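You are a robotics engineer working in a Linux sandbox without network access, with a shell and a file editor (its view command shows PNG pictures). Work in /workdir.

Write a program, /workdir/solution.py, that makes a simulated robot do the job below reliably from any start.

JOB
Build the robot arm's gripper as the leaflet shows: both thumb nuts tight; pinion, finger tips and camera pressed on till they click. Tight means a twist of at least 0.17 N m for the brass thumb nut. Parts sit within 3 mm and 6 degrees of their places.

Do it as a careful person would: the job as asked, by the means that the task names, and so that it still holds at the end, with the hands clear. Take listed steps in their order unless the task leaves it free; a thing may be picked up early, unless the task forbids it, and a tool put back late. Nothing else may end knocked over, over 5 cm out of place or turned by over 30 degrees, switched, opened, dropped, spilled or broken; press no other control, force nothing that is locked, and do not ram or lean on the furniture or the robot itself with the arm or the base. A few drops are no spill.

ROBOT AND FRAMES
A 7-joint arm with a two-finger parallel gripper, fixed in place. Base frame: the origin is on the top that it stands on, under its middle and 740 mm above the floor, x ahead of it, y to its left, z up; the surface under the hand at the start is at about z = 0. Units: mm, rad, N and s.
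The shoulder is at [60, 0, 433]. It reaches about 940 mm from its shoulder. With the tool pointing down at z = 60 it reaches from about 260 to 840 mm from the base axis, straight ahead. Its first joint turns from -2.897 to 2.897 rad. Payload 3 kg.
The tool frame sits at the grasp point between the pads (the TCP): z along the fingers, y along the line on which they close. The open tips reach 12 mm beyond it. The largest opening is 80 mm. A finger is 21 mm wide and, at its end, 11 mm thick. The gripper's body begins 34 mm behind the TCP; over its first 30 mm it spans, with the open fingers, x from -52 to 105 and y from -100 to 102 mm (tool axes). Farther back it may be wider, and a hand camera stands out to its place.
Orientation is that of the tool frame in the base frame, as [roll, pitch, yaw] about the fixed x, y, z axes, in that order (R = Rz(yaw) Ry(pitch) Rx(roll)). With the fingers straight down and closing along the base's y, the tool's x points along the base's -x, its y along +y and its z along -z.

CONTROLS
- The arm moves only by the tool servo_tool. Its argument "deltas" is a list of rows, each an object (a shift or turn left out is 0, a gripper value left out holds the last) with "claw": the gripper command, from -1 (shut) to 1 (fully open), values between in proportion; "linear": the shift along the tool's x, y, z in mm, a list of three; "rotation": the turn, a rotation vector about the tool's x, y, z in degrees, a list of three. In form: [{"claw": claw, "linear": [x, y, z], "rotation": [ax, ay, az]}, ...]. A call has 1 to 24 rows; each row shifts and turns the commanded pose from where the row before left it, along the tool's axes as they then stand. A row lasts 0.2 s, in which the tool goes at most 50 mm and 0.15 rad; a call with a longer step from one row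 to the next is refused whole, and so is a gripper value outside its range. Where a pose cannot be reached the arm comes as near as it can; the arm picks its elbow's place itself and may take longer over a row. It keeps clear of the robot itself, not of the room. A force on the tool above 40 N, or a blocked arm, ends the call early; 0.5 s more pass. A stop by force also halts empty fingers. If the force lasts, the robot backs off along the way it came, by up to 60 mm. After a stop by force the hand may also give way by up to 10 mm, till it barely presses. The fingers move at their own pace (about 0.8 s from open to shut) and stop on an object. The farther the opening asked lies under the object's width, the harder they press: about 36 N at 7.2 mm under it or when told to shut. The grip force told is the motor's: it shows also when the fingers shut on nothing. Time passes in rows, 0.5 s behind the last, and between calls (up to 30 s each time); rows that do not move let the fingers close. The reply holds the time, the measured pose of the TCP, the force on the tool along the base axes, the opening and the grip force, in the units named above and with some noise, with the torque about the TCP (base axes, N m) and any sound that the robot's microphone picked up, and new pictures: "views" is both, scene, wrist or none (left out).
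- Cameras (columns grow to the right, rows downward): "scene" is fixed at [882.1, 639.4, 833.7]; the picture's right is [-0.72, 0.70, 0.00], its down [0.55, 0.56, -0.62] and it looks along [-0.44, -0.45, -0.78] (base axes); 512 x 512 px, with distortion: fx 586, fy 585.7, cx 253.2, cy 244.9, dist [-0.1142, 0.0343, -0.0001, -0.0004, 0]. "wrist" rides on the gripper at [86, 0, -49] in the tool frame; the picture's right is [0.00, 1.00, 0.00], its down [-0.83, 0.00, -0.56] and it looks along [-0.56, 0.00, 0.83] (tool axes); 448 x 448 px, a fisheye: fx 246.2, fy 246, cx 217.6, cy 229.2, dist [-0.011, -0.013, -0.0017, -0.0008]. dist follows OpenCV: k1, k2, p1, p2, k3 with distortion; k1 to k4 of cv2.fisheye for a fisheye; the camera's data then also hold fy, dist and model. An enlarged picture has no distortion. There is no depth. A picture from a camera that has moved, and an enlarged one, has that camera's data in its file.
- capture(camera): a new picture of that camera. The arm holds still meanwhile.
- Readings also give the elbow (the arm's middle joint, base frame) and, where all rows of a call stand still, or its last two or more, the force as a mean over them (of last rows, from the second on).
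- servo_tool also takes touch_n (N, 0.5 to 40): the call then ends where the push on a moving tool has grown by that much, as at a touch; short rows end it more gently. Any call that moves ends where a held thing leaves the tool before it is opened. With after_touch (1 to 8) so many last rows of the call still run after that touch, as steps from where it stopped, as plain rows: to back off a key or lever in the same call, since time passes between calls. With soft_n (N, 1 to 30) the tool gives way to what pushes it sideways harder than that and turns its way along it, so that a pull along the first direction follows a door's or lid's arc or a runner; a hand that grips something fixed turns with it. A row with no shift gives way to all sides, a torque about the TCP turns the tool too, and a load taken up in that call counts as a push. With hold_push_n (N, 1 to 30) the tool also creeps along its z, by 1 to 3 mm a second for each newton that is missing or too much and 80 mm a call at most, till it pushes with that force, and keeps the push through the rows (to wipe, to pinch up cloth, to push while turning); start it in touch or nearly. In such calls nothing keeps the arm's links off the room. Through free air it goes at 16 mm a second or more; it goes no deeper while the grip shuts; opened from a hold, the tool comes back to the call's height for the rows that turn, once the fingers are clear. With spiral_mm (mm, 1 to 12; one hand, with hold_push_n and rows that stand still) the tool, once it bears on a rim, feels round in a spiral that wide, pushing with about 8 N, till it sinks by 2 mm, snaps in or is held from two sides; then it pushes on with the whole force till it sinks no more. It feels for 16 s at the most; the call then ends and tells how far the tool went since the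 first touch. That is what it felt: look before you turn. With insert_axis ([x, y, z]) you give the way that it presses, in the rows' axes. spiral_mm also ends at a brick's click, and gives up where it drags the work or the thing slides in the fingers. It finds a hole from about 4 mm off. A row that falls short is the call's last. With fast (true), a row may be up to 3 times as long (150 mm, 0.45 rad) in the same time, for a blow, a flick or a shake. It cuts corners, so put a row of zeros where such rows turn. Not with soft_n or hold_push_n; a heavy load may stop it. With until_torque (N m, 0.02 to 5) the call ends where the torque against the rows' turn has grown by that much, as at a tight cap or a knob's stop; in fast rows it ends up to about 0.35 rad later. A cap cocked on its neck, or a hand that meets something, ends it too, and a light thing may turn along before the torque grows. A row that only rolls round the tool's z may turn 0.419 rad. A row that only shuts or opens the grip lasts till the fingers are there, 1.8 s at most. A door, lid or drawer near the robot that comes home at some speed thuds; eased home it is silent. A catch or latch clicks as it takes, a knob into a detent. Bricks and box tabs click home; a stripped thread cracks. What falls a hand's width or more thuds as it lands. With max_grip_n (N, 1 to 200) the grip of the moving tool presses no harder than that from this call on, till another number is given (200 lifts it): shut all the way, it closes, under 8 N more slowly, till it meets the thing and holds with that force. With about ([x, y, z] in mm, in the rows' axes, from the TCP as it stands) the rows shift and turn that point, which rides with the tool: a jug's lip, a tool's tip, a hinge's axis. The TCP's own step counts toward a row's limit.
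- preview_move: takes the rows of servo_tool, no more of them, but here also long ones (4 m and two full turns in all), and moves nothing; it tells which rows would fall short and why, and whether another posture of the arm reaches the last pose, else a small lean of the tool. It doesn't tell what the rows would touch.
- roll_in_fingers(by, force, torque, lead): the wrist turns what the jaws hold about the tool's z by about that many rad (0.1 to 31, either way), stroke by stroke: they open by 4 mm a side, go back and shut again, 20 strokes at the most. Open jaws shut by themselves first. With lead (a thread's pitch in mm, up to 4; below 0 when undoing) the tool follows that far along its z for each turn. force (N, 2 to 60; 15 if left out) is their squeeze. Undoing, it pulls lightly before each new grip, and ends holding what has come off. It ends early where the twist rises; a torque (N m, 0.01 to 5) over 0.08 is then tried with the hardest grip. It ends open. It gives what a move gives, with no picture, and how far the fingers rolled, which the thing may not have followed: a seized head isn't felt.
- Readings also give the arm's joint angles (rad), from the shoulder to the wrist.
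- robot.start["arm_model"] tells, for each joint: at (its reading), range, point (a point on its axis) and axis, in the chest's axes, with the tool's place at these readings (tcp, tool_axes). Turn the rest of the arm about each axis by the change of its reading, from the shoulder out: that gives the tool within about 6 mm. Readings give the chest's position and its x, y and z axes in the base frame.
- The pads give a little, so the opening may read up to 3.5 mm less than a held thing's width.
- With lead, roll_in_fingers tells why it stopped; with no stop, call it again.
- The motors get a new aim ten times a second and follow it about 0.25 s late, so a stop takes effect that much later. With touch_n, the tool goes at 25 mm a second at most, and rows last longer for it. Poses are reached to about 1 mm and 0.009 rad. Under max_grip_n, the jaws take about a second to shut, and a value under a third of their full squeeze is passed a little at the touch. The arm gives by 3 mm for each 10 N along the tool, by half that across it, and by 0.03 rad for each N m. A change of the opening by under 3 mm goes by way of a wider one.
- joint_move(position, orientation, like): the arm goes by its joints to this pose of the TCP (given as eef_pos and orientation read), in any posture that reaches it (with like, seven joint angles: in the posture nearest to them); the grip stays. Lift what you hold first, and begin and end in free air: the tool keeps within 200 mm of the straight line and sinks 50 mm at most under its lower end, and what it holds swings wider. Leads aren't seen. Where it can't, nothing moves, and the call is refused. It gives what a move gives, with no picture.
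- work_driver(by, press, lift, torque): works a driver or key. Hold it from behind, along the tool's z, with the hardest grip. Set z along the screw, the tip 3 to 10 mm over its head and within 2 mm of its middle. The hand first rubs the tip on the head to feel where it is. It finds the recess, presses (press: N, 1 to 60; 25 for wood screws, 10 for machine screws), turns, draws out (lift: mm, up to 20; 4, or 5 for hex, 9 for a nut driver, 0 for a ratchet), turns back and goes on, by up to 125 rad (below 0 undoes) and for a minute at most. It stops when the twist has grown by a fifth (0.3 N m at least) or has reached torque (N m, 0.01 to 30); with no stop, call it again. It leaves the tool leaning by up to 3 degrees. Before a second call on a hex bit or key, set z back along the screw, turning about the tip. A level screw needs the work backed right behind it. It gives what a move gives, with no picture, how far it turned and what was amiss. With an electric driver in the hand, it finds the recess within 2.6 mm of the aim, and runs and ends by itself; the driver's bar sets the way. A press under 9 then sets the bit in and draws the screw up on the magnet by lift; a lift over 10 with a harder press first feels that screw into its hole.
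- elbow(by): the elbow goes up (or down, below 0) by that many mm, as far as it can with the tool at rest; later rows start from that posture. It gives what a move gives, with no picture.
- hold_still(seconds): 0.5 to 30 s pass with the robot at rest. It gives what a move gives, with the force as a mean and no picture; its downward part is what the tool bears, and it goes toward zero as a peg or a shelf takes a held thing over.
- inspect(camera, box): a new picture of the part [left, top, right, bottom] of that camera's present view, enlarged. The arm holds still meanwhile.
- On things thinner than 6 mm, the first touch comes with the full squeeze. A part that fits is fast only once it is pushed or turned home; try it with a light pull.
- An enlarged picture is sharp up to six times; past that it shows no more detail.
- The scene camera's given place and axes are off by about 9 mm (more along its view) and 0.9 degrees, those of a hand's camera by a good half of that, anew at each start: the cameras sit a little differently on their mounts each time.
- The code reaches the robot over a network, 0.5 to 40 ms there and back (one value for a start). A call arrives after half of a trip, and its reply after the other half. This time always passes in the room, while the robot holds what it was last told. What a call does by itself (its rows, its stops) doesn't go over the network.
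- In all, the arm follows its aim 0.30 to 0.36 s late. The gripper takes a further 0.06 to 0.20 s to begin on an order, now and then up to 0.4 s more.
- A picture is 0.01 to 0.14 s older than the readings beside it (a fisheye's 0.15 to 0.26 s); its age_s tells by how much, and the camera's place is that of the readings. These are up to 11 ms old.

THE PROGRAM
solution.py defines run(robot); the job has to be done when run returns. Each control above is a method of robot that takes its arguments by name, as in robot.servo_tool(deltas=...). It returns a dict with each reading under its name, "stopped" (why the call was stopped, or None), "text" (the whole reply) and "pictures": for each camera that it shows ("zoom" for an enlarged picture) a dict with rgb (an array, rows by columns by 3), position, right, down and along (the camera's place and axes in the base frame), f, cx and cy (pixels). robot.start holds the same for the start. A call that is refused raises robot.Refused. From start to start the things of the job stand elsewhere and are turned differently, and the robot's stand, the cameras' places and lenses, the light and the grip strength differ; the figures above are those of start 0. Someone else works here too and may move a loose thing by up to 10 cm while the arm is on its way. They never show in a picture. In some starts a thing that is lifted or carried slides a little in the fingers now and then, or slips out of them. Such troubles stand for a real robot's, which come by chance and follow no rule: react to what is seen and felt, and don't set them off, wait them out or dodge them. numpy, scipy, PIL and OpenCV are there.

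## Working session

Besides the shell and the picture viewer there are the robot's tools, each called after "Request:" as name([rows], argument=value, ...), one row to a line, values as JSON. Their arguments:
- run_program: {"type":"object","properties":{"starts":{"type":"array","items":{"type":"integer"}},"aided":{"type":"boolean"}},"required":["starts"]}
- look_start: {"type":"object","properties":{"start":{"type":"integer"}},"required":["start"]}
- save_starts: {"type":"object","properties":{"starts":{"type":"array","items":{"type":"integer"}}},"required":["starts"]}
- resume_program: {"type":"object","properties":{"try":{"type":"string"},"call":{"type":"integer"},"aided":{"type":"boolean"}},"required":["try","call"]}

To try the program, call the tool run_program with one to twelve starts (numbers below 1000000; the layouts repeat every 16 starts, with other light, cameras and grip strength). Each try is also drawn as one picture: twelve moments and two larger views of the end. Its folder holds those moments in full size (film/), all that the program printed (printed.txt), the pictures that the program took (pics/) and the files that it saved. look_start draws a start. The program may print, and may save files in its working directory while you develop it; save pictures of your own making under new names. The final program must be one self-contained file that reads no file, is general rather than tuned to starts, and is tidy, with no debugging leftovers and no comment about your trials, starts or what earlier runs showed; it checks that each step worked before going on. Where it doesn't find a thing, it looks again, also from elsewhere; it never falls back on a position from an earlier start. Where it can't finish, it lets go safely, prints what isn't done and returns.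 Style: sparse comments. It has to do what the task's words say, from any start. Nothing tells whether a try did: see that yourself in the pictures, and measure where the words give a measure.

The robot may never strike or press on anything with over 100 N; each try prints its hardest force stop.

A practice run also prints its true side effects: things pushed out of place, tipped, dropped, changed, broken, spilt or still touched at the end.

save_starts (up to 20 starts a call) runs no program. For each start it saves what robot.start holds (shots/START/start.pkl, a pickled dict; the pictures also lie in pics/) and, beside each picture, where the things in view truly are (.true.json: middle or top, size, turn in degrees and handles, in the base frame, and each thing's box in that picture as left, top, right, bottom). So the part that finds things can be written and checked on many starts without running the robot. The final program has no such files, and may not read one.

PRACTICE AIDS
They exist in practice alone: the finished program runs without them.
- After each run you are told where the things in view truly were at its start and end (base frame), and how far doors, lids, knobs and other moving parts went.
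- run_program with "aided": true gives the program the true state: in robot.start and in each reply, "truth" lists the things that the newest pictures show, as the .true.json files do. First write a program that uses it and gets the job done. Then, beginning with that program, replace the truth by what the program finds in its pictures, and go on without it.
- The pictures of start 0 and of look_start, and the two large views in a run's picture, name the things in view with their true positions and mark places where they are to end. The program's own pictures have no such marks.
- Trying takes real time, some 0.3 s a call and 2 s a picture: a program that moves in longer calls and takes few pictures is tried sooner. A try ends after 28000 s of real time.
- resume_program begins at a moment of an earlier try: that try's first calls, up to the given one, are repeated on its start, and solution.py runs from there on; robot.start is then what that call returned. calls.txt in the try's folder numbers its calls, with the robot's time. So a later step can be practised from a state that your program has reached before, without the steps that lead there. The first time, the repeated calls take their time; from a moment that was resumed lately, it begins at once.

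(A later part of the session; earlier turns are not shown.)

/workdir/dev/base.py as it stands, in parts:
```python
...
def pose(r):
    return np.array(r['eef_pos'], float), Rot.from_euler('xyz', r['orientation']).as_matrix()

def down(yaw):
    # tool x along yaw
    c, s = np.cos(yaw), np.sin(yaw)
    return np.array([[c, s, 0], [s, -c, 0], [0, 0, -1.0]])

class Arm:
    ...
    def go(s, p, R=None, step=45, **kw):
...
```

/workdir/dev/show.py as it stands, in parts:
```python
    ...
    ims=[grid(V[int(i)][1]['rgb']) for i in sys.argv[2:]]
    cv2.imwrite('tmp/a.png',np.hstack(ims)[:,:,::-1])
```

```bash
cd /workdir; P=$(ls -d runs/* | tail -1); echo $P; head -42 $P/printed.txt; cp $P/views.pkl dev/views8.pkl; python3 - <<EOF
import pickle
from PIL import Image, ImageDraw
V=pickle.load(open('$P/views.pkl','rb'))
Z=[(i,v) for i,v in enumerate(V) if not v[0].endswith('full')]
W=Image.new('RGB',(1792,448*2+149))
for j,(i,v) in enumerate(Z[:8]):
    im=Image.fromarray(v[1]['rgb']).resize((448,448)); ImageDraw.Draw(im).text((3,3),f'{i} {v[0]}',fill=(255,0,255)); W.paste(im,(448*(j%4),448*(j//4)))
for j,(i,v) in enumerate(Z[8:]):
    W.paste(Image.fromarray(v[1]['rgb']).resize((149,149)),(149*j,896))
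W.save('tmp/b.png')
EOF
```

```text
runs/008_start0
go [600. 300. 150.] [600.3, 302.9, 150.1] [-3.14, -0.004, 3.141] None
a 2.3 [600.3, 302.9, 150.1] [-3.14, -0.004, 3.141] [-0.6, -0.1, -0.6] [-0.01, 0.02, 0.0] [0.387, 0.649, 0.122, 1.927, -0.138, 0.578, 0.602] 80.1
h 3.3 [600.4, 302.5, 150.2] [3.141, 0.0, 3.142] [-0.1, 0.2, 0.0] [0.0, -0.01, -0.03] [0.387, 0.648, 0.122, 1.93, -0.136, 0.572, 0.6] 80.1
     [514.8 301.8 198.4] [4.e-04 1.e+00 5.e-04] [ 5.609e-01  1.000e-04 -8.278e-01]
h 4.3 [600.4, 302.5, 150.2] [3.141, 0.0, 3.142] [-0.6, 0.4, -0.4] [-0.01, -0.01, 0.01] [0.387, 0.648, 0.122, 1.93, -0.136, 0.572, 0.6] 80.1
     [514.8 301.8 198.4] [4.e-04 1.e+00 4.e-04] [ 5.609e-01  1.000e-04 -8.278e-01]
h 5.4 [600.4, 302.5, 150.2] [3.141, 0.0, 3.142] [0.0, 0.0, -0.6] [-0.05, 0.01, -0.03] [0.387, 0.648, 0.122, 1.93, -0.136, 0.572, 0.6] 80.1
     [514.8 301.8 198.4] [4.e-04 1.e+00 4.e-04] [ 5.609e-01  1.000e-04 -8.279e-01]
h 6.5 [600.4, 302.5, 150.2] [3.141, 0.0, 3.142] [0.1, -1.1, -0.6] [-0.03, 0.01, 0.05] [0.387, 0.648, 0.122, 1.93, -0.136, 0.572, 0.6] 80.1
     [514.8 301.8 198.4] [5.e-04 1.e+00 4.e-04] [ 5.609e-01  1.000e-04 -8.278e-01]
time: 6.5
eef_pos: [600.4, 302.5, 150.2]
orientation: [3.141, 0.0, 3.142]
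contact_force: [0.1, -1.1, -0.6]
mean force: [-0.46, -0.14, 0.07]
moment: [-0.03, 0.01, 0.05]
grip_width: 80.1
grasp_force: 0.1
joint angles: [0.387, 0.648, 0.122, 1.93, -0.136, 0.572, 0.6]
elbow: [294.1, 108.1, 635.7]
chest position: [-0.1, 0.0, 433.1]
chest axes: [[1.0, 0.0, 0.0], [0.0, 1.0, 0.0], [0.0, 0.0, 1.0]]
[600, 300, 150] 7.3 [600.2, 299.7, 150.2] [3.141, 0.0, 3.142] [-0.4, 0.2, -0.9] [-0.01, 0.01, 0.02] [0.382, 0.644, 0.122, 1.937, -0.136, 0.569, 0.597] 80.1
[600, 300, 150] 8.2 [599.4, 299.1, 149.1] [3.141, 0.0, 3.142] [0.0, 0.5, 0.3] [-0.01, 0.0, -0.01] [0.382, 0.644, 0.122, 1.939, -0.136, 0.565, 0.597] 80.1
[600, 300, 150] 9.0 [600.1, 300.1, 150.2] [3.141, 0.0, 3.142] [0.3, 0.0, 0.6] [0.01, 0.02, -0.03] [0.384, 0.644, 0.122, 1.936, -0.136, 0.569, 0.597] 80.1
[600, 300, 130] 9.9 [601.0, 298.4, 129.9] [3.141, 0.0, 3.142] [-0.3, -0.1, -0.2] [0.01, 0.04, 0.0] [0.387, 0.689, 0.115, 1.923, -0.141, 0.538, 0.599] 80.1
[600, 300, 130] 10.7 [599.3, 299.7, 129.9] [3.141, 0.0, 3.142] [-0.1, -0.3, 0.7] [-0.01, 0.0, 0.01] [0.389, 0.688, 0.115, 1.927, -0.143, 0.536, 0.602] 80.1
[600, 300, 130] 11.6 [599.3, 299.6, 129.9] [3.141, 0.0, 3.142] [1.0, -0.2, 0.0] [-0.02, 0.0, -0.02] [0.389, 0.688, 0.115, 1.925, -0.143, 0.536, 0.602] 80.1
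[600, 300, 110] 12.4 [600.6, 300.9, 110.8] [3.141, 0.0, 3.142] [-1.3, -0.9, 0.1] [0.01, 0.01, 0.06] [0.396, 0.735, 0.108, 1.902, -0.147, 0.513, 0.606] 80.1
[600, 300, 110] 13.3 [599.8, 299.9, 109.4] [3.141, 0.0, 3.142] [-0.1, 0.8, 0.3] [-0.02, 0.0, -0.04] [0.396, 0.735, 0.106, 1.906, -0.148, 0.508, 0.606] 80.1
[600, 300, 110] 14.1 [599.7, 300.4, 110.4] [3.141, 0.0, 3.142] [0.2, 0.7, -0.4] [-0.01, 0.01, 0.0] [0.396, 0.733, 0.108, 1.906, -0.148, 0.51, 0.606] 80.1
[600.5, 300, 110] 15.0 [600.5, 299.3, 110.3] [3.141, 0.0, 3.142] [-0.2, 0.3, 0.0] [0.02, 0.01, 0.0] [0.394, 0.733, 0.108, 1.906, -0.147, 0.51, 0.604] 80.1
[600.5, 300, 110] 15.8 [600.6, 299.3, 109.3] [3.141, 0.0, 3.142] [-0.6, 0.0, 0.5] [0.02, -0.01, -0.02] [0.394, 0.737, 0.106, 1.904, -0.148, 0.508, 0.604] 80.1
[600.5, 300, 110] 16.7 [600.7, 301.0, 110.5] [3.141, 0.0, 3.142] [0.2, 0.2, 0.0] [-0.01, 0.01, -0.02] [0.396, 0.735, 0.106, 1.902, -0.147, 0.511, 0.606] 80.1
[600.5, 299.5, 110] 17.5 [600.7, 299.3, 110.2] [3.141, 0.0, 3.142] [-0.6, 0.1, -0.3] [-0.02, 0.0, 0.02] [0.394, 0.735, 0.106, 1.906, -0.147, 0.51, 0.604] 80.1
[600.5, 299.5, 110] 18.5 [600.0, 299.7, 110.0] [-3.135, 0.0, 3.136] [0.0, 0.6, 0.3] [-0.03, 0.01, 0.01] [0.401, 0.735, 0.101, 1.904, -0.15, 0.513, 0.614] 80.1
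[600.5, 299.5, 110] 19.3 [600.1, 299.5, 110.0] [-3.136, 0.0, 3.137] [-0.3, 0.7, -0.4] [0.05, 0.01, -0.02] [0.401, 0.735, 0.101, 1.904, -0.15, 0.513, 0.613] 80.1
claw 20.2 [600.1, 299.5, 110.0] [-3.136, 0.0, 3.137] [0.0, -0.3, 0.0] [-0.01, 0.0, -0.01] [0.401, 0.735, 0.101, 1.904, -0.15, 0.513, 0.613] 80.1
claw 22.5 [600.8, 300.4, 110.0] [-3.136, 0.0, -3.138] [0.1, 0.2, 0.0] [0.02, 0.02, -0.03] [0.4, 0.737, 0.103, 1.901, -0.152, 0.515, 0.606] 40.2
claw 24.8 [600.8, 300.4, 110.0] [-3.136, 0.0, -3.138] [0.4, 0.4, 0.9] [0.01, -0.02, -0.01] [0.4, 0.737, 0.103, 1.901, -0.152, 0.515, 0.606] 20.0
claw 27.2 [600.8, 300.4, 109.9] [-3.136, 0.0, -3.138] [0.3, 1.0, 1.0] [0.0, 0.0, 0.0] [0.4, 0.737, 0.103, 1.901, -0.152, 0.515, 0.606] 0.0
go [600. 330. 330.] [601.3, 329.8, 329.9] [3.136, 0.005, -2.349] None
```

View /workdir/tmp/b.png

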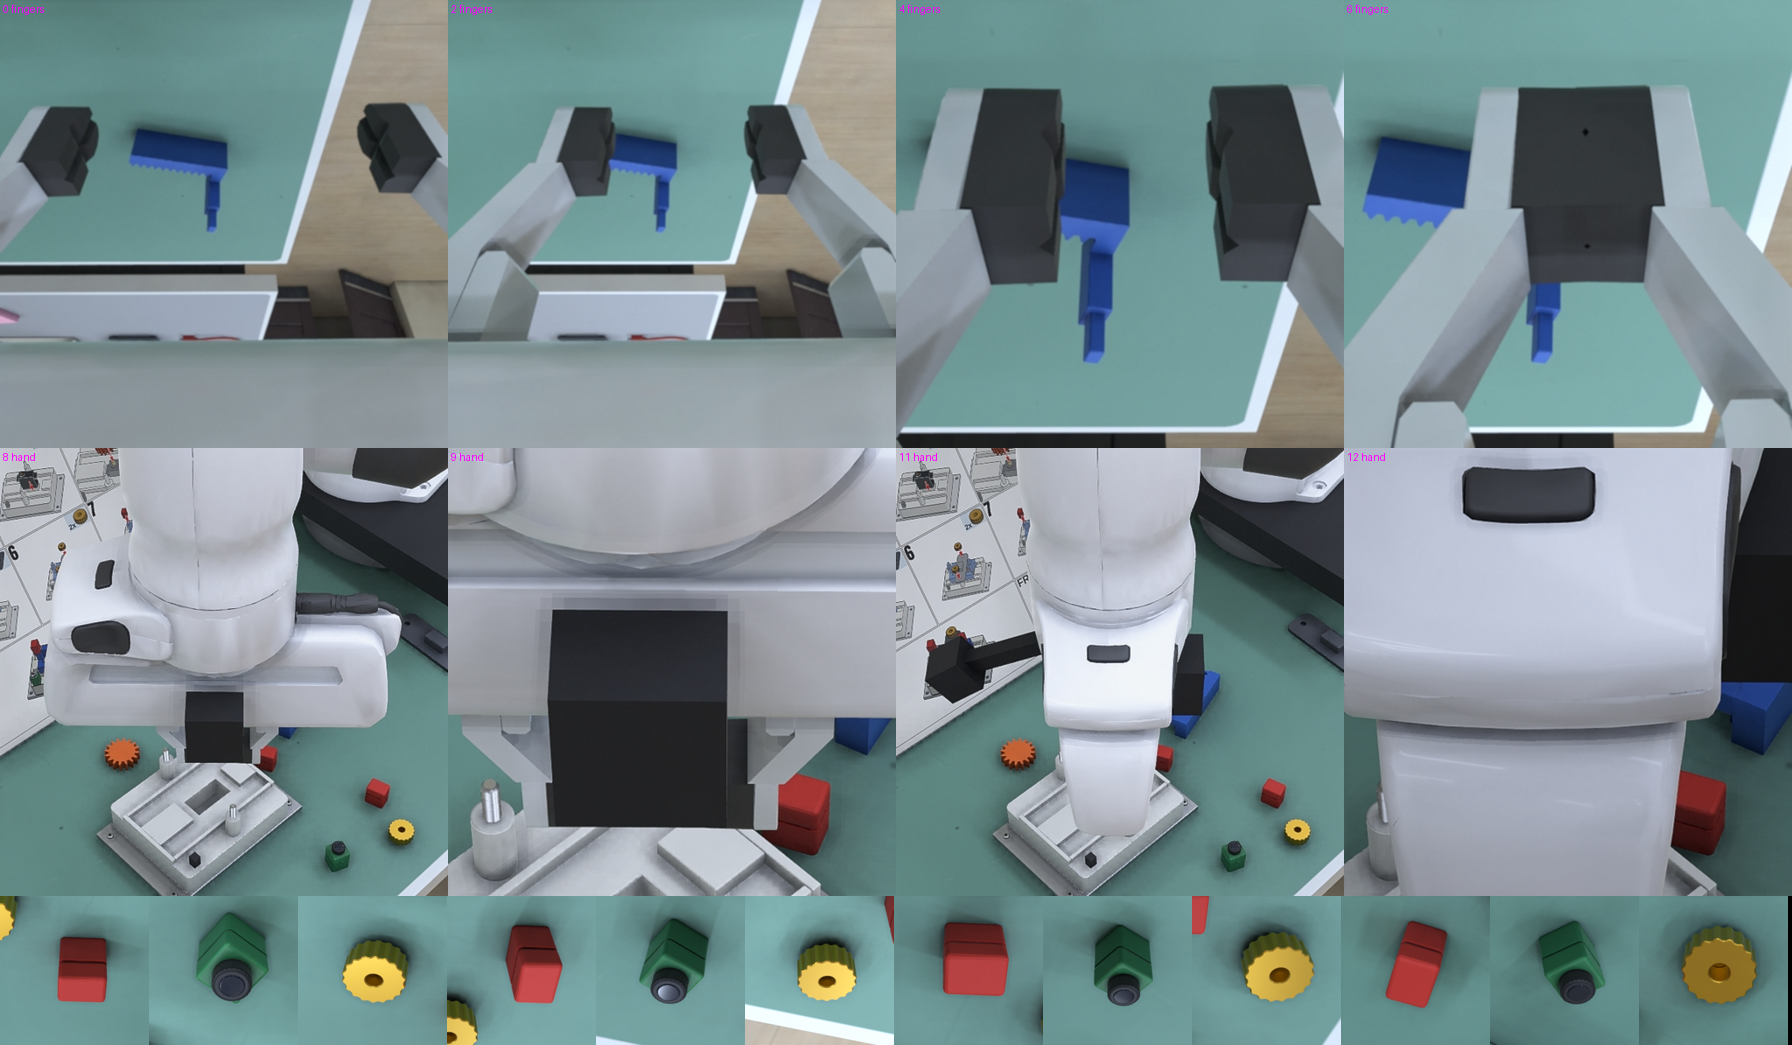

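```bash
cd /workdir; cat dev/base.py > solution.py; cat >> solution.py <<'EOF'

def run(robot):
    a = Arm(robot)
    def pr(t, r): print(t, r['time'], *r['eef_pos'], '|', *(Rot.from_matrix(pose(r)[1] @ down(np.pi).T).as_rotvec()*1000).round(0).astype(int))
    r = a.go([600, 300, 150], down(np.pi)); pr('a', r)
    for i in range(4): pr('zero', robot.servo_tool(deltas=[{'linear': [0, 0, 0]}]))
    for i in range(12): pr('x.2', robot.servo_tool(deltas=[{'linear': [-0.2, 0, 0]}]))
    for i in range(6): pr('y.5', robot.servo_tool(deltas=[{'linear': [0, 0.5, 0]}]))
    for i in range(6): pr('z2', robot.servo_tool(deltas=[{'linear': [0, 0, 2]}]))
    for i in range(6): pr('z2+0', robot.servo_tool(deltas=[{'linear': [0, 0, 2]}, {}, {}]))
    for i in range(6): pr('z2t', robot.servo_tool(deltas=[{'linear': [0, 0, 2]}], touch_n=5))
    for i in range(6): pr('z-2soft', robot.servo_tool(deltas=[{'linear': [0, 0, -2]}], soft_n=5))
    for i in range(6): pr('y.2soft', robot.servo_tool(deltas=[{'linear': [0, 0.2, 0]}], soft_n=5))
    for i in range(6): pr('rz.1', robot.servo_tool(deltas=[{'rotation': [0, 0, 0.1]}]))
    for i in range(6): pr('z-10x3', robot.servo_tool(deltas=[{'linear': [0, 0, -10 if i % 2 == 0 else 10]}] * 3))
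EOF
```

```text
(no output)
```

Request:
run_program(starts=[0], aided=true)

```text
start 0: the program ran to its end; ended at 61 s after 65 calls; force stops 0; side effects: none; picture: runs/009_start0/film.png
truly, at the start (base frame, mm): black gripper servo middle [559.0, 328.0, 23.0], turned 78.0 degrees; blue toothed jaw middle [782.0, 256.0, 29.0], turned 73.0 degrees; blue toothed jaw middle [328.0, 145.0, 29.0], turned 17.0 degrees; grey bridge plate middle [145.0, 198.0, 8.0], turned -3.0 degrees; orange pinion middle [502.0, 74.0, 6.0], turned -92.0 degrees; red finger tip middle [355.0, 291.0, 12.0], turned -165.0 degrees; red finger tip middle [402.0, 183.0, 12.0], turned 26.0 degrees; brass thumb nut middle [579.0, 264.0, 7.0], turned -120.0 degrees; brass thumb nut middle [372.0, 337.0, 7.0], turned 147.0 degrees; green camera middle [438.0, 314.0, 14.0], turned -22.0 degrees; leaflet middle [388.0, -107.0, 133.0], turned 180.0 degrees
truly, at the end (base frame, mm): black gripper servo middle [559.0, 328.0, 23.0], turned 78.0 degrees; blue toothed jaw middle [782.0, 256.0, 29.0], turned 73.0 degrees; blue toothed jaw middle [328.0, 145.0, 29.0], turned 17.0 degrees; grey bridge plate middle [145.0, 198.0, 8.0], turned -3.0 degrees; orange pinion middle [502.0, 74.0, 6.0], turned -92.0 degrees; red finger tip middle [355.0, 291.0, 12.0], turned -165.0 degrees; red finger tip middle [402.0, 183.0, 12.0], turned 26.0 degrees; brass thumb nut middle [579.0, 264.0, 7.0], turned -120.0 degrees; brass thumb nut middle [372.0, 337.0, 7.0], turned 147.0 degrees; green camera middle [438.0, 314.0, 14.0], turned -22.0 degrees
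go [600. 300. 150.] [600.0, 303.0, 150.1] [-3.14, -0.004, 3.14] None
a 2.3 600.0 303.0 150.1 | -2 4 -2
zero 3.1 600.0 302.7 150.1 | 1 0 0
zero 4.0 600.1 302.7 150.1 | 1 0 0
zero 4.8 600.1 302.7 150.1 | 1 0 0
zero 5.7 600.1 302.7 150.1 | 1 0 0
x.2 6.5 600.6 302.0 149.8 | 1 0 0
x.2 7.4 600.9 300.7 150.0 | 1 0 0
x.2 8.2 600.9 300.8 149.9 | 1 0 0
x.2 9.1 600.9 300.8 149.9 | 1 0 0
x.2 9.9 600.9 300.8 149.9 | 1 0 0
x.2 10.8 600.9 300.8 149.9 | 1 0 0
x.2 11.6 601.7 299.9 150.0 | 1 0 0
x.2 12.5 601.7 300.0 150.0 | 1 0 0
x.2 13.3 601.7 300.0 150.0 | 1 0 0
x.2 14.2 601.9 300.6 150.0 | 1 0 0
x.2 15.0 601.9 300.5 150.0 | 1 0 0
x.2 15.9 601.9 300.5 150.0 | 1 0 0
y.5 16.7 601.9 300.5 150.0 | 1 0 0
y.5 17.6 603.0 301.4 149.8 | 1 0 0
y.5 18.4 603.0 301.4 149.9 | 1 0 0
y.5 19.2 602.0 302.1 150.0 | 1 0 0
y.5 20.1 602.0 302.1 149.9 | 1 0 0
y.5 21.0 601.9 303.7 149.8 | 1 0 0
z2 21.8 602.2 302.4 147.6 | 1 0 0
z2 22.6 602.1 302.5 146.5 | 1 0 0
z2 23.5 602.0 302.5 144.5 | 1 0 0
z2 24.4 601.6 303.2 142.5 | 1 0 0
z2 25.2 601.6 303.2 140.7 | 1 0 0
z2 26.0 601.6 303.3 138.1 | 1 0 0
z2+0 27.3 602.1 302.5 136.3 | 1 0 0
z2+0 28.5 602.2 302.5 134.2 | 1 0 0
z2+0 29.8 602.3 302.8 132.4 | 1 0 0
z2+0 31.0 602.3 302.7 130.0 | 1 0 0
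z2+0 32.3 602.2 302.7 127.8 | 1 0 0
z2+0 33.5 602.9 303.4 125.7 | 1 0 0
z2t 34.4 602.1 302.5 123.7 | 1 0 0
z2t 35.2 602.1 302.4 121.4 | 1 0 0
z2t 36.1 602.1 302.7 120.5 | 1 0 0
z2t 36.9 602.4 302.4 118.1 | 1 0 0
z2t 37.8 602.4 302.6 116.0 | 1 0 0
z2t 38.6 602.3 302.5 114.1 | 1 0 0
z-2soft 39.5 602.4 302.7 115.6 | 1 0 0
z-2soft 40.3 602.2 302.5 117.8 | 1 0 0
z-2soft 41.2 602.2 302.2 119.8 | 1 0 0
z-2soft 42.0 602.4 302.4 121.6 | 1 0 0
z-2soft 42.9 602.1 302.5 123.8 | 1 0 0
z-2soft 43.7 602.3 302.4 125.8 | 1 0 0
y.2soft 44.6 602.3 302.4 125.7 | 1 0 0
y.2soft 45.4 602.2 303.8 125.9 | 1 0 0
y.2soft 46.3 602.2 303.8 125.9 | 1 0 0
y.2soft 47.1 602.2 303.8 125.9 | 1 0 0
y.2soft 48.0 602.2 303.8 125.9 | 1 0 0
y.2soft 48.8 602.2 303.8 125.9 | 1 0 0
rz.1 49.6 602.2 303.8 125.9 | 1 0 0
rz.1 50.5 602.2 303.8 125.9 | 1 0 0
rz.1 51.4 602.2 303.8 125.9 | 1 0 0
rz.1 52.2 602.2 303.8 125.9 | 1 0 -9
rz.1 53.0 602.2 303.8 125.9 | 1 0 -9
rz.1 53.9 602.2 303.8 125.9 | 1 0 -9
z-10x3 55.1 603.0 303.5 156.4 | 1 0 -9
z-10x3 56.4 602.1 303.4 126.4 | 1 0 -9
z-10x3 57.6 601.7 302.9 155.7 | 1 0 -9
z-10x3 58.9 601.7 303.0 125.9 | 1 0 -9
z-10x3 60.1 601.3 303.1 154.9 | 1 0 -9
z-10x3 61.4 601.2 303.9 126.0 | 1 0 -9
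```

```bash
cd /workdir; P=$(ls -d runs/* | tail -1); head -24 $P/printed.txt
```

```text
go [600. 300. 150.] [600.0, 303.0, 150.1] [-3.14, -0.004, 3.14] None
a 2.3 600.0 303.0 150.1 | -2 4 -2
zero 3.1 600.0 302.7 150.1 | 1 0 0
zero 4.0 600.1 302.7 150.1 | 1 0 0
zero 4.8 600.1 302.7 150.1 | 1 0 0
zero 5.7 600.1 302.7 150.1 | 1 0 0
x.2 6.5 600.6 302.0 149.8 | 1 0 0
x.2 7.4 600.9 300.7 150.0 | 1 0 0
x.2 8.2 600.9 300.8 149.9 | 1 0 0
x.2 9.1 600.9 300.8 149.9 | 1 0 0
x.2 9.9 600.9 300.8 149.9 | 1 0 0
x.2 10.8 600.9 300.8 149.9 | 1 0 0
x.2 11.6 601.7 299.9 150.0 | 1 0 0
x.2 12.5 601.7 300.0 150.0 | 1 0 0
x.2 13.3 601.7 300.0 150.0 | 1 0 0
x.2 14.2 601.9 300.6 150.0 | 1 0 0
x.2 15.0 601.9 300.5 150.0 | 1 0 0
x.2 15.9 601.9 300.5 150.0 | 1 0 0
y.5 16.7 601.9 300.5 150.0 | 1 0 0
y.5 17.6 603.0 301.4 149.8 | 1 0 0
y.5 18.4 603.0 301.4 149.9 | 1 0 0
y.5 19.2 602.0 302.1 150.0 | 1 0 0
y.5 20.1 602.0 302.1 149.9 | 1 0 0
y.5 21.0 601.9 303.7 149.8 | 1 0 0
```

```bash
cd /workdir; cat > dev/geo.py <<'EOF'
import cv2
import numpy as np
from scipy.spatial.transform import Rotation


# ---------------------------------------------------------------- frames

def turn(vector):
    return Rotation.from_rotvec(np.asarray(vector, float)).as_matrix()


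def frame(place=(0, 0, 0), axes=None):
    T = np.eye(4)
    T[:3, 3] = place
    if axes is not None:
        T[:3, :3] = axes
    return T


def flat(x, y, z, yaw):
    return frame((x, y, z), turn((0, 0, yaw)))


def apply(T, points):
    return np.asarray(points, float) @ T[:3, :3].T + T[:3, 3]


def inverse(T):
    return frame(-T[:3, :3].T @ T[:3, 3], T[:3, :3].T)


def shifted(T, by):
    return frame(T[:3, 3] + by, T[:3, :3])


def yaw_of(T):
    return np.arctan2(T[1, 0], T[0, 0])


def wrap(angle, period=2 * np.pi):
    return (angle + period / 2) % period - period / 2


def rotation_between(A, B):
    """The rotation vector, in base axes, that takes A's axes to B's."""
    return Rotation.from_matrix(B[:3, :3] @ A[:3, :3].T).as_rotvec()


# ---------------------------------------------------------------- solids

class Solid:
    """A convex body: the hull of its corners, grown by a radius."""

    def __init__(self, corners, radius=0.0):
        self.corners = np.asarray(corners, float)
        self.radius = radius


def prism(outline, z0, z1, radius=0.0):
    return Solid([(x, y, z) for z in {z0 + radius, z1 - radius} for x, y in outline], radius)


def box(x0, x1, y0, y1, z0, z1, radius=0.0):
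    r = radius
    return prism([(x, y) for x in (x0 + r, x1 - r) for y in (y0 + r, y1 - r)], z0, z1, r)


def circle(x, y, r, n=36):
    a = np.arange(n) * 2 * np.pi / n
    return np.c_[x + r * np.cos(a), y + r * np.sin(a)]


def rod(x, y, r, z0, z1, radius=0.0):
    return prism(circle(x, y, r - radius), z0, z1, radius)


def rounded(hx, hy, r):
    ring = circle(0, 0, r, 24) @ turn((0, 0, np.pi / 24))[:2, :2] / np.cos(np.pi / 24)
    return ring + np.sign(ring) * (hx - r, hy - r)


# ---------------------------------------------------------------- pictures

class View:
    """A picture with its camera, whose stated place is corrected by `mount`."""

    def __init__(self, picture, mount=np.zeros(6)):
        self.picture = picture
        self.rgb = np.asarray(picture['rgb'])
        self.focal = np.array([picture['f'], picture.get('fy', picture['f'])])
        self.centre = np.array([picture['cx'], picture['cy']])
        self.model = picture.get('model')
        self.dist = np.asarray(picture.get('dist', ()), float)
        axes = np.array([picture['right'], picture['down'], picture['along']], float)
        u, _, vt = np.linalg.svd(axes)
        self.stated = frame(picture['position'], (u @ vt).T)
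        self.inks = {}
        self.correct(mount)

    def correct(self, mount):
        self.pose = self.stated @ frame(mount[:3], turn(mount[3:]))

    def depth(self, points):
        return (points - self.pose[:3, 3]) @ self.pose[:3, 2]

    def project(self, points):
        q = (np.atleast_2d(points) - self.pose[:3, 3]) @ self.pose[:3, :3]
        if self.model == 'fisheye':
            r = np.maximum(np.hypot(q[:, 0], q[:, 1]), 1e-9)
            t = np.arctan2(r, q[:, 2])
            xy = q[:, :2] * (t * np.polyval([*self.dist[::-1], 1], np.minimum(t * t, 2)) / r)[:, None]
        else:
            xy = q[:, :2] / np.maximum(q[:, 2:], 1e-3)
            if self.model:
                r2 = np.minimum((xy ** 2).sum(1, keepdims=True), 1)
                xy = xy * (1 + self.dist[0] * r2 + self.dist[1] * r2 ** 2)
        return xy * self.focal + self.centre

    def rays(self, pixels):
        seen = (np.atleast_2d(pixels) - self.centre) / self.focal
        if self.model == 'fisheye':
            r = np.maximum(np.linalg.norm(seen, axis=1), 1e-9)
            t = r
            for _ in range(6):
                t = r / np.polyval([*self.dist[::-1], 1], np.minimum(t * t, 2))
            q = np.c_[seen * (np.sin(t) / r)[:, None], np.cos(t)]
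        else:
            xy = seen
            for _ in range(6 if self.model else 0):
                r2 = (xy ** 2).sum(1, keepdims=True)
                xy = seen / (1 + self.dist[0] * r2 + self.dist[1] * r2 ** 2)
            q = np.c_[xy, np.ones(len(xy))]
        return q / np.linalg.norm(q, axis=1, keepdims=True) @ self.pose[:3, :3].T

    def on_level(self, pixels, z):
        rays = self.rays(pixels)
        return self.pose[:3, 3] + rays * ((z - self.pose[2, 3]) / np.minimum(rays[:, 2], -0.02))[:, None]

    def ink(self, name):
        """A one-channel picture in which the named colour is high."""
        if name not in self.inks:
            rgb = cv2.GaussianBlur(self.rgb.astype(np.float32), (0, 0), 0.8)
            r, g, b = np.moveaxis(rgb, 2, 0)
            total = r + g + b + 45
            self.inks[name] = {
                'light': lambda: total / total.mean() / 2,
                'dark': lambda: -total / total.mean() / 2,
                'white': lambda: (r - 0.3 * g) / total.mean() * 2,
                'blue': lambda: (2 * b - r - g) / total,
                'warm': lambda: 2 * (r - b) / total,
                'green': lambda: 3 * (2 * g - r - b) / total - total / total.mean() / 3,
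            }[name]()
        return self.inks[name]


def sample(image, pixels):
    pixels = pixels.astype(np.float32)
    return cv2.remap(image, pixels[..., 0], pixels[..., 1], cv2.INTER_LINEAR, borderMode=cv2.BORDER_REPLICATE)


def hull_of(view, solid, T):
    """The solid's outline in the picture: corner numbers, pixels, outward normals, radius in pixels."""
    corners = apply(T, solid.corners)
    pixels = view.project(corners)
    order = cv2.convexHull(pixels.astype(np.float32), returnPoints=False)[:, 0]
    ring = pixels[order]
    sides = np.roll(ring, -1, 0) - ring
    normals = np.c_[sides[:, 1], -sides[:, 0]] / np.maximum(np.linalg.norm(sides, axis=1, keepdims=True), 1e-9)
    return order, ring, normals, solid.radius * view.focal[0] / max(view.depth(corners.mean(0)), 1)


def within(hull, pixels, margin):
    _, ring, normals, radius = hull
    return (pixels @ normals.T - (ring * normals).sum(1)).max(1) < radius + margin


def outline(view, solids, T, hiding=(), spacing=4.0):
    """Points on the joint outline of the solids: in their frame, normals in the picture, radii."""
    hulls = [hull_of(view, s, T) for s in solids]
    points, normals, radii, owner = [], [], [], []
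    for i, (solid, (order, ring, outward, _)) in enumerate(zip(solids, hulls)):
        ends = np.r_[0, np.cumsum(np.linalg.norm(np.roll(ring, -1, 0) - ring, axis=1))]
        at = np.linspace(0, ends[-1], int(np.clip(ends[-1] / spacing, 4, 400)), endpoint=False) + 1e-3
        side = np.clip(np.searchsorted(ends, at) - 1, 0, len(order) - 1)
        share = ((at - ends[side]) / np.maximum(np.diff(ends)[side], 1e-9))[:, None]
        points.append(solid.corners[order[side]] * (1 - share) + solid.corners[np.roll(order, -1)[side]] * share)
        normals.append(outward[side])
        radii.append(np.full(len(at), solid.radius))
        owner.append(np.full(len(at), i))
    points, normals, radii, owner = map(np.concatenate, (points, normals, radii, owner))
    pixels = edge_pixels(view, apply(T, points), normals, radii)
    keep = ((pixels > 4) & (pixels < np.array(view.rgb.shape[1::-1]) - 5)).all(1)
    for i, hull in enumerate(hulls):
        keep &= (owner == i) | ~within(hull, pixels + 2 * normals, 0.3)
    for solid, place in hiding:
        keep &= ~within(hull_of(view, solid, place), pixels, 5)
    return points[keep], normals[keep], radii[keep]


def edge_pixels(view, points, normals, radii):
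    """Where rounded edges show: a sphere off the lens axis is drawn wider."""
    rays = points - view.pose[:3, 3]
    across = np.c_[-normals[:, 1], normals[:, 0], np.zeros(len(normals))] @ view.pose[:3, :3].T
    out = np.cross(across, rays)
    out /= np.maximum(np.linalg.norm(out, axis=1, keepdims=True), 1e-9)
    return view.project(points + out * radii[:, None])


def find_edges(view, ink, pixels, normals, reach):
    """The offsets along the normals at which the ink drops most, and the size of the drop."""
    steps = np.arange(-reach - 3, reach + 3.1, 0.5)
    line = pixels[:, None] + normals[:, None] * steps[:, None]
    side = np.c_[-normals[:, 1], normals[:, 0]][:, None]
    level = sum(sample(view.ink(ink), line + k * side) for k in (-1, 0, 1)) / 3
    drop = level[:, :-4] - level[:, 4:]
    at = steps[2:-2]
    best = np.argmax((drop * np.exp(-0.5 * (at / (reach + 1)) ** 2))[:, 2:-2], axis=1) + 2
    rows = np.arange(len(pixels))
    strength = drop[rows, best]
    colour = sum(sample(view.rgb.astype(np.float32), line + k * side) for k in (-1, 0, 1))
    change = np.linalg.norm(colour[:, :-4] - colour[:, 4:], axis=2)
    near = best[:, None] + np.arange(-2, 3)
    best = np.clip(best + np.argmax(change[rows[:, None], near], axis=1) - 2, 1, len(at) - 2)
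    a, b, c = (change[rows, best + k] for k in (-1, 0, 1))
    return at[best] + 0.25 * np.clip((a - c) / np.minimum(a - 2 * b + c, -1e-6), -2, 2), strength


def fit_edges(scene, start, spread, reaches=(12, 8, 5, 3, 3)):
    """Fits parameters so that model outlines meet the edges in pictures.

    scene(x) lists (view, pose, features, hiding), a feature being (solids, ink); spread is
    how far each parameter is expected to lie from its start. Returns the parameters, the
    share of the outline that was matched, and the parameters' standard errors.
    """
    start, spread = np.asarray(start, float), np.asarray(spread, float)
    x = start.copy()
    step = np.minimum(spread * 1e-3, 1e-3)
    for reach in reaches:
        marks = []
        for i, (view, T, features, hiding) in enumerate(scene(x)):
            found = []
            for solids, ink in features:
                points, normals, radii = outline(view, solids, T, hiding)
                if len(points):
                    pixels = edge_pixels(view, apply(T, points), normals, radii)
                    offset, strength = find_edges(view, ink, pixels, normals, reach)
                    bulge = ((pixels - view.project(apply(T, points))) * normals).sum(1)
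                    found.append((points, normals, (pixels * normals).sum(1) + offset - bulge, strength))
            if found:
                marks.append((i, *map(np.concatenate, zip(*found))))
        if not marks:
            return x, 0.0, spread

        def misses(x):
            now = scene(x)
            return np.concatenate([(now[i][0].project(apply(now[i][1], p)) * n).sum(1) - at for i, p, n, at, _ in marks])

        trust = np.clip((np.concatenate([m[4] for m in marks]) - 0.01) / 0.05, 0, 1)
        miss = misses(x)
        J = np.array([(misses(x + d) - miss) / d.sum() for d in np.diag(step)]).T
        move = np.zeros(len(x))
        for scale in np.geomspace(reach, max(reach / 4, 0.7), 8):
            left = miss + J @ move
            weight = trust / (1 + (left / scale) ** 2) ** 2 / 9
            H = J.T @ (J * weight[:, None]) + np.diag(spread ** -2.0)
            move = -np.linalg.solve(H, J.T @ (miss * weight) + (x - start) / spread ** 2)
        x = x + move
    scene(x)
    matched = np.mean((np.abs(miss + J @ move) < 1.5) & (trust > 0.3))
    return x, matched, np.sqrt(np.diag(np.linalg.inv(H)))
EOF
cat > dev/dbg.py <<'EOF'
import cv2, numpy as np, pickle
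from geo import *
def overlay(view, T, features, hiding=(), k=2):
    im = cv2.resize(view.rgb, None, fx=k, fy=k, interpolation=cv2.INTER_CUBIC)
    for solids, ink in features:
        p, n, r = outline(view, solids, T, hiding)
        if not len(p): continue
        px = edge_pixels(view, apply(T, p), n, r)
        off, st = find_edges(view, ink, px, n, 3)
        for q, o, s in zip(px, off, st):
            c = (0, 255, 0) if abs(o) < 1 and s > 0.025 else (255, 0, 255)
            cv2.circle(im, tuple(((q + .5) * k - .5).round().astype(int)), 1, c, -1 if k > 1 else 0)
    return im
def save(ims, name='tmp/a.png', cols=2):
    ims = list(ims)
    while len(ims) % cols: ims.append(np.zeros_like(ims[0]))
    cv2.imwrite(name, np.vstack([np.hstack(ims[i:i + cols]) for i in range(0, len(ims), cols)])[:, :, ::-1])

def fit_dims(build, dims, free, scene, x0, spread, reaches=(6, 4, 3, 3, 2, 2)):
    """alternates: finite differences on dims through re-sampled outlines"""
    dims = dict(dims); x = np.array(x0, float); spread = np.array(spread, float)
    for reach in reaches:
        feats = build(dims); marks = []
        for i, (view, T, _, hiding) in enumerate(scene(x, feats)):
            for j, (solids, ink) in enumerate(feats):
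                p, n, r = outline(view, solids, T, hiding)
                if not len(p): continue
                px = edge_pixels(view, apply(T, p), n, r)
                off, st = find_edges(view, ink, px, n, reach)
                # owner = solid whose support is nearest
                S = np.array([support(view, s, T, n) for s in solids])
                inside = np.array([within(hull_of(view, s, T), px, 1.0) for s in solids])
                own = np.argmin(np.abs(S - (px * n).sum(1)) + 100 * ~inside, 0)
                marks.append((i, j, own, n, (px * n).sum(1) + off, st))
        def res(x, dims):
            feats = build(dims); sc = scene(x, feats); out = []
            for i, j, own, n, at, st in marks:
                v = np.zeros(len(n))
                for o in set(own): v[own == o] = support(sc[i][0], feats[j][0][o], sc[i][1], n[own == o], True)
                out.append(v - at)
            return np.concatenate(out)
        r0 = res(x, dims); trust = np.clip((np.concatenate([m[5] for m in marks]) - .01) / .05, 0, 1)
        st = np.minimum(spread * 1e-3, 1e-3)
        J = [(res(x + d, dims) - res(x - d, dims)) / d.sum() / 2 for d in np.diag(st)]
        J += [(res(x, {**dims, k: dims[k] + 1e-2}) - res(x, {**dims, k: dims[k] - 1e-2})) / 2e-2 for k in free]
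        J = np.array(J).T; sp = np.r_[spread, np.full(len(free), 1.0)]; mv = np.zeros(J.shape[1])
        for scale in np.geomspace(reach, max(reach / 4, .6), 8):
            w = trust / (1 + ((r0 + J @ mv) / scale) ** 2) ** 2 / 4
            H = J.T @ (J * w[:, None]) + np.diag(sp ** -2.); mv = -np.linalg.solve(H, J.T @ (r0 * w))
        x = x + mv[:len(x)]
        for k, d in zip(free, mv[len(x):]): dims[k] += d
    sd = np.sqrt(np.diag(np.linalg.inv(H))); left = r0 + J @ mv
    print('matched', np.mean((abs(left) < 1.5) & (trust > .3)).round(2), 'mad', np.median(abs(left)).round(2), 'x', x.round(4), 'sd', sd[:len(x)].round(4))
    print(' '.join(f'{k}={dims[k]:.2f}({s:.2f})' for k, s in zip(free, sd[len(x):])))
    return x, dims
def support(view, s, T, n, soft=False):
    C = apply(T, s.corners); d = view.project(C) @ n.T
    if soft:
        w = np.exp((d - d.max(0)) / 1.0); w /= w.sum(0); P = w.T @ C
    else: P = C[d.argmax(0)]
    return (edge_pixels(view, P, n, np.full(len(n), s.radius)) * n).sum(1)
EOF
cat > dev/t_house.py <<'EOF'
import sys; sys.path.insert(0,'dev')
from dbg import *
np.set_printoptions(suppress=True,linewidth=150)
V=pickle.load(open('dev/views7.pkl','rb'))
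views=[View(v[1]) for v in V if v[0]=='housing']
D=dict(bx=83.3,by=57.2,bz=6,hx=65.4,hy=57,hr=6,deck=35,rx=65.4,ry=34.6,rz=41,ix=61.4,iy=31,p0=-30.5,p1=10.3,py=10.5,l0=20,s0=-40.5,ly=13.4,lz=40,gx=50,gy=48,gw=4,gz=45.5,sy=46,sr=3,sz=75,pr=8,pz=61)
def build(d):
    globals().update({k+'_':v for k,v in d.items()})
    return [([box(-bx_,bx_,-by_,by_,bz_,bz_),prism(rounded(hx_,hy_,hr_),deck_,deck_),prism(rounded(hx_,hy_,hr_),bz_,deck_),box(-rx_,rx_,-ry_,ry_,deck_,rz_),box(-bx_,bx_,-by_,by_,0,bz_)]+[rod(0,s*sy_,pr_,deck_,pz_) for s in (-1,1)]+[rod(0,s*sy_,sr_,pz_,sz_,0.5) for s in (-1,1)],'white'),
      ([box(p0_,p1_,-py_,py_,deck_,deck_)],'dark'),
      ([box(gx_-gw_,gx_+gw_,gy_-gw_,gy_+gw_,deck_,gz_,0.4)],'dark'),
      ([box(l0_,ix_,-ly_,ly_,lz_,lz_)],'light'),([box(-ix_,s0_,-ly_,ly_,lz_,lz_)],'light'),
      ([box(-ix_,ix_,-iy_,iy_,rz_,rz_)],'dark'),([box(-rx_,rx_,-ry_,ry_,rz_,rz_)],'light')]
def scene(x,feats):
    for v in views: v.correct(x[4:])
    return [(v,flat(*x[:4]),feats,()) for v in views]
x0=np.r_[500.1,189.4,0,0.0024,-1.34,4.97,9.49,0.0066,-0.0004,0.0079]
x,m,sd=fit_edges(lambda x:scene(x,build(D)),x0,[5,5,1e-3,.05,5,5,5,.02,.02,.02]); print(x,m,sd)
x,D=fit_dims(build,D,[k for k in D if k!='deck'],scene,x,[5,5,1e-3,.05,5,5,5,.02,.02,.02])
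pickle.dump((x,D),open('dev/house.pkl','wb'))
save([overlay(views[i],flat(*x[:4]),build(D)) for i in (3,13)])
EOF
time python3 dev/t_house.py
```

```text
[499.93520044 189.23497486   0.00000005   0.00352531  -1.66720633   4.44518854   9.98293343   0.00491237   0.00103981   0.00839391] 0.8385923132896739 [0.02074555 0.01755165 0.001      0.00102192 0.15992317 0.11938752 0.053927   0.0006228  0.0009161  0.00075027]
matched 0.94 mad 0.28 x [499.9369 189.2736   0.      -0.0004  -1.6155   4.5969   9.0599   0.0049  -0.0002   0.0111] sd [0.0149 0.0095 0.001  0.0007 0.0979 0.1143 0.0773 0.0005 0.0006 0.0004]
bx=83.75(0.06) by=58.02(0.05) bz=6.17(0.13) hx=66.10(0.07) hy=57.01(0.03) hr=6.52(0.19) rx=65.91(0.04) ry=34.85(0.02) rz=40.65(0.07) ix=62.09(0.04) iy=31.44(0.02) p0=-30.47(0.08) p1=10.59(0.06) py=10.54(0.03) l0=20.19(0.07) s0=-40.11(0.08) ly=13.68(0.03) lz=40.35(0.10) gx=49.99(0.09) gy=47.90(0.07) gw=3.96(0.05) gz=46.54(0.28) sy=45.81(0.17) sr=2.82(0.19) sz=74.51(0.56) pr=7.34(0.13) pz=59.58(0.33)
real	0m47.671s
user	0m46.269s
sys	0m0.630s
```

View /workdir/tmp/a.png

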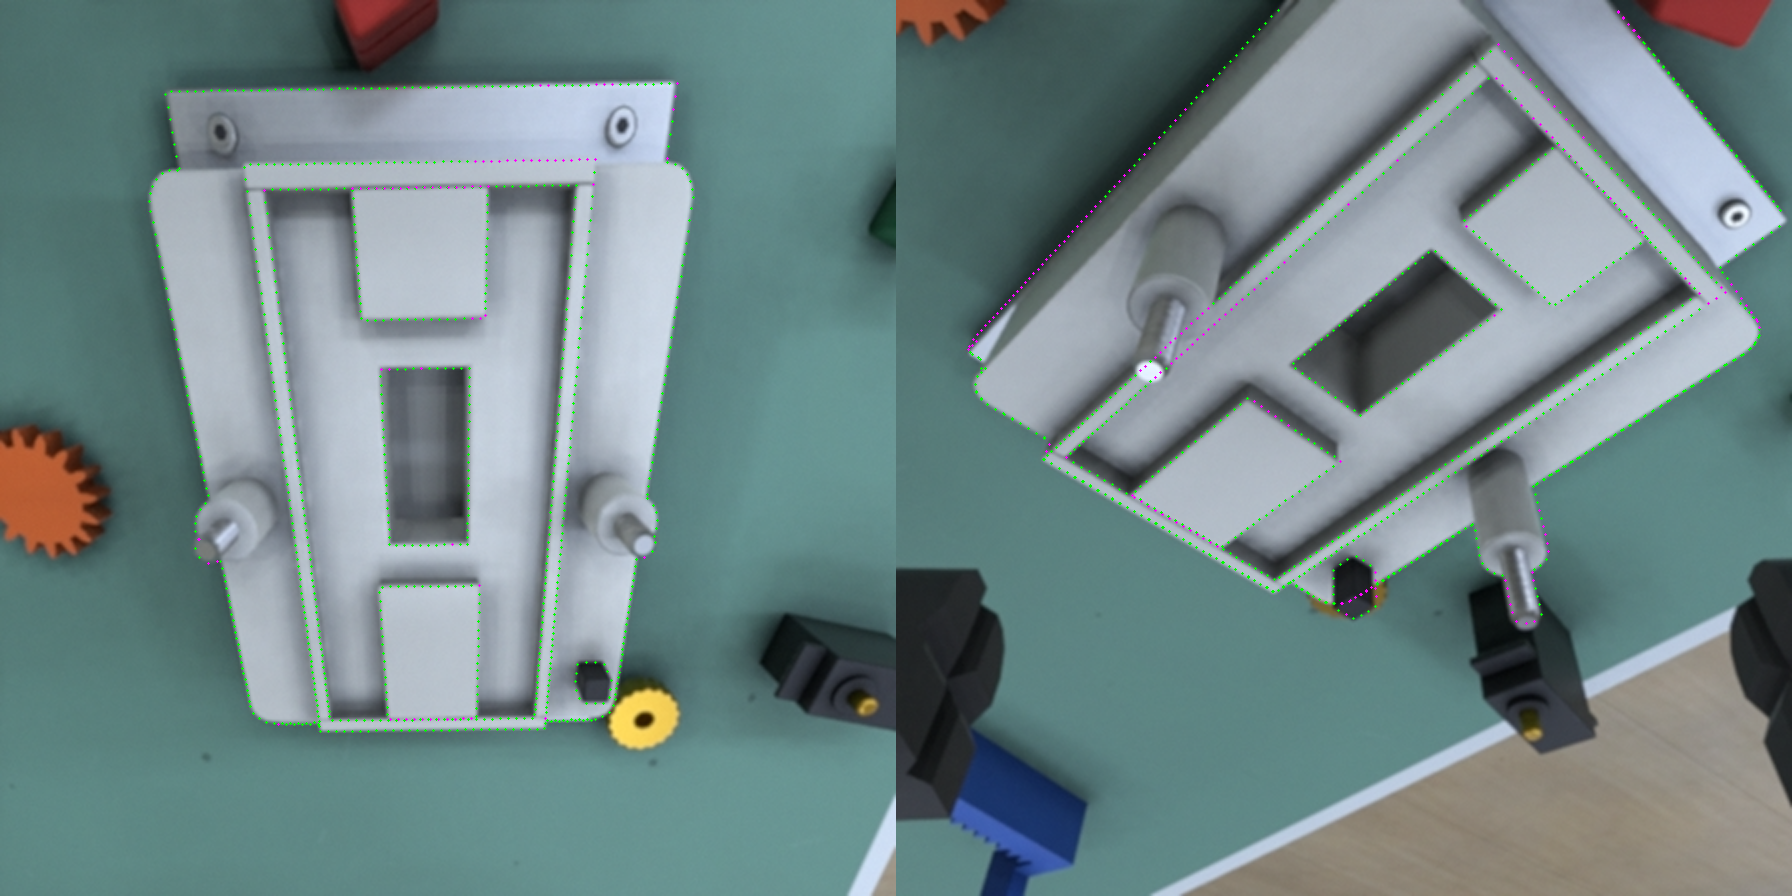

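```bash
cd /workdir; cat dev/base.py > solution.py; cat >> solution.py <<'EOF'

def run(robot):
    a = Arm(robot); out = []
    def rec(t, r):
        z = robot.inspect(camera='wrist', box=[127, 20, 307, 200])['pictures']['zoom']
        out.append((t, z, r['eef_pos'], r['orientation'], r['joint angles']))
    r = a.go([510, 190, 150], down(np.pi)); rec('a', r)
    rec('h', robot.hold_still(seconds=0.5))
    for i in range(8): rec('x.3', robot.servo_tool(deltas=[{'linear': [-0.3, 0, 0]}]))
    for i in range(8): rec('y.3', robot.servo_tool(deltas=[{'linear': [0, 0.3, 0]}]))
    for i in range(8): rec('rx.15', robot.servo_tool(deltas=[{'rotation': [0.15, 0, 0]}]))
    for i in range(8): rec('rz.15', robot.servo_tool(deltas=[{'rotation': [0, 0, 0.15]}]))
    a.p, a.R = pose(robot.hold_still(seconds=0.5))
    a.go([510, 190, 150], down(np.pi * 1.13))
    for i in range(8): rec('y.3', robot.servo_tool(deltas=[{'linear': [0, 0.3, 0]}]))
    pickle.dump(out, open('views.pkl', 'wb'))
EOF
```

```text
(no output)
```

Request:
run_program(starts=[0], aided=true)

```text
start 0: the program ran to its end; ended at 40 s after 86 calls; force stops 0; side effects: none; picture: runs/010_start0/film.png
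truly, at the start (base frame, mm): black gripper servo middle [559.0, 328.0, 23.0], turned 78.0 degrees; blue toothed jaw middle [782.0, 256.0, 29.0], turned 73.0 degrees; blue toothed jaw middle [328.0, 145.0, 29.0], turned 17.0 degrees; grey bridge plate middle [145.0, 198.0, 8.0], turned -3.0 degrees; orange pinion middle [502.0, 74.0, 6.0], turned -92.0 degrees; red finger tip middle [355.0, 291.0, 12.0], turned -165.0 degrees; red finger tip middle [402.0, 183.0, 12.0], turned 26.0 degrees; brass thumb nut middle [579.0, 264.0, 7.0], turned -120.0 degrees; brass thumb nut middle [372.0, 337.0, 7.0], turned 147.0 degrees; green camera middle [438.0, 314.0, 14.0], turned -22.0 degrees; leaflet middle [388.0, -107.0, 133.0], turned 180.0 degrees
truly, at the end (base frame, mm): black gripper servo middle [559.0, 328.0, 23.0], turned 78.0 degrees; blue toothed jaw middle [782.0, 256.0, 29.0], turned 73.0 degrees; blue toothed jaw middle [328.0, 145.0, 29.0], turned 17.0 degrees; grey bridge plate middle [145.0, 198.0, 8.0], turned -3.0 degrees; orange pinion middle [502.0, 74.0, 6.0], turned -92.0 degrees; red finger tip middle [355.0, 291.0, 12.0], turned -165.0 degrees; red finger tip middle [402.0, 183.0, 12.0], turned 26.0 degrees; brass thumb nut middle [579.0, 264.0, 7.0], turned -120.0 degrees; brass thumb nut middle [372.0, 337.0, 7.0], turned 147.0 degrees; green camera middle [438.0, 314.0, 14.0], turned -22.0 degrees; leaflet middle [388.0, -107.0, 133.0], turned 180.0 degrees
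go [510. 190. 150.] [510.3, 190.5, 151.1] [-3.14, -0.001, 3.141] None
go [510. 190. 150.] [509.2, 190.0, 150.7] [3.141, 0.005, -2.735] None
```

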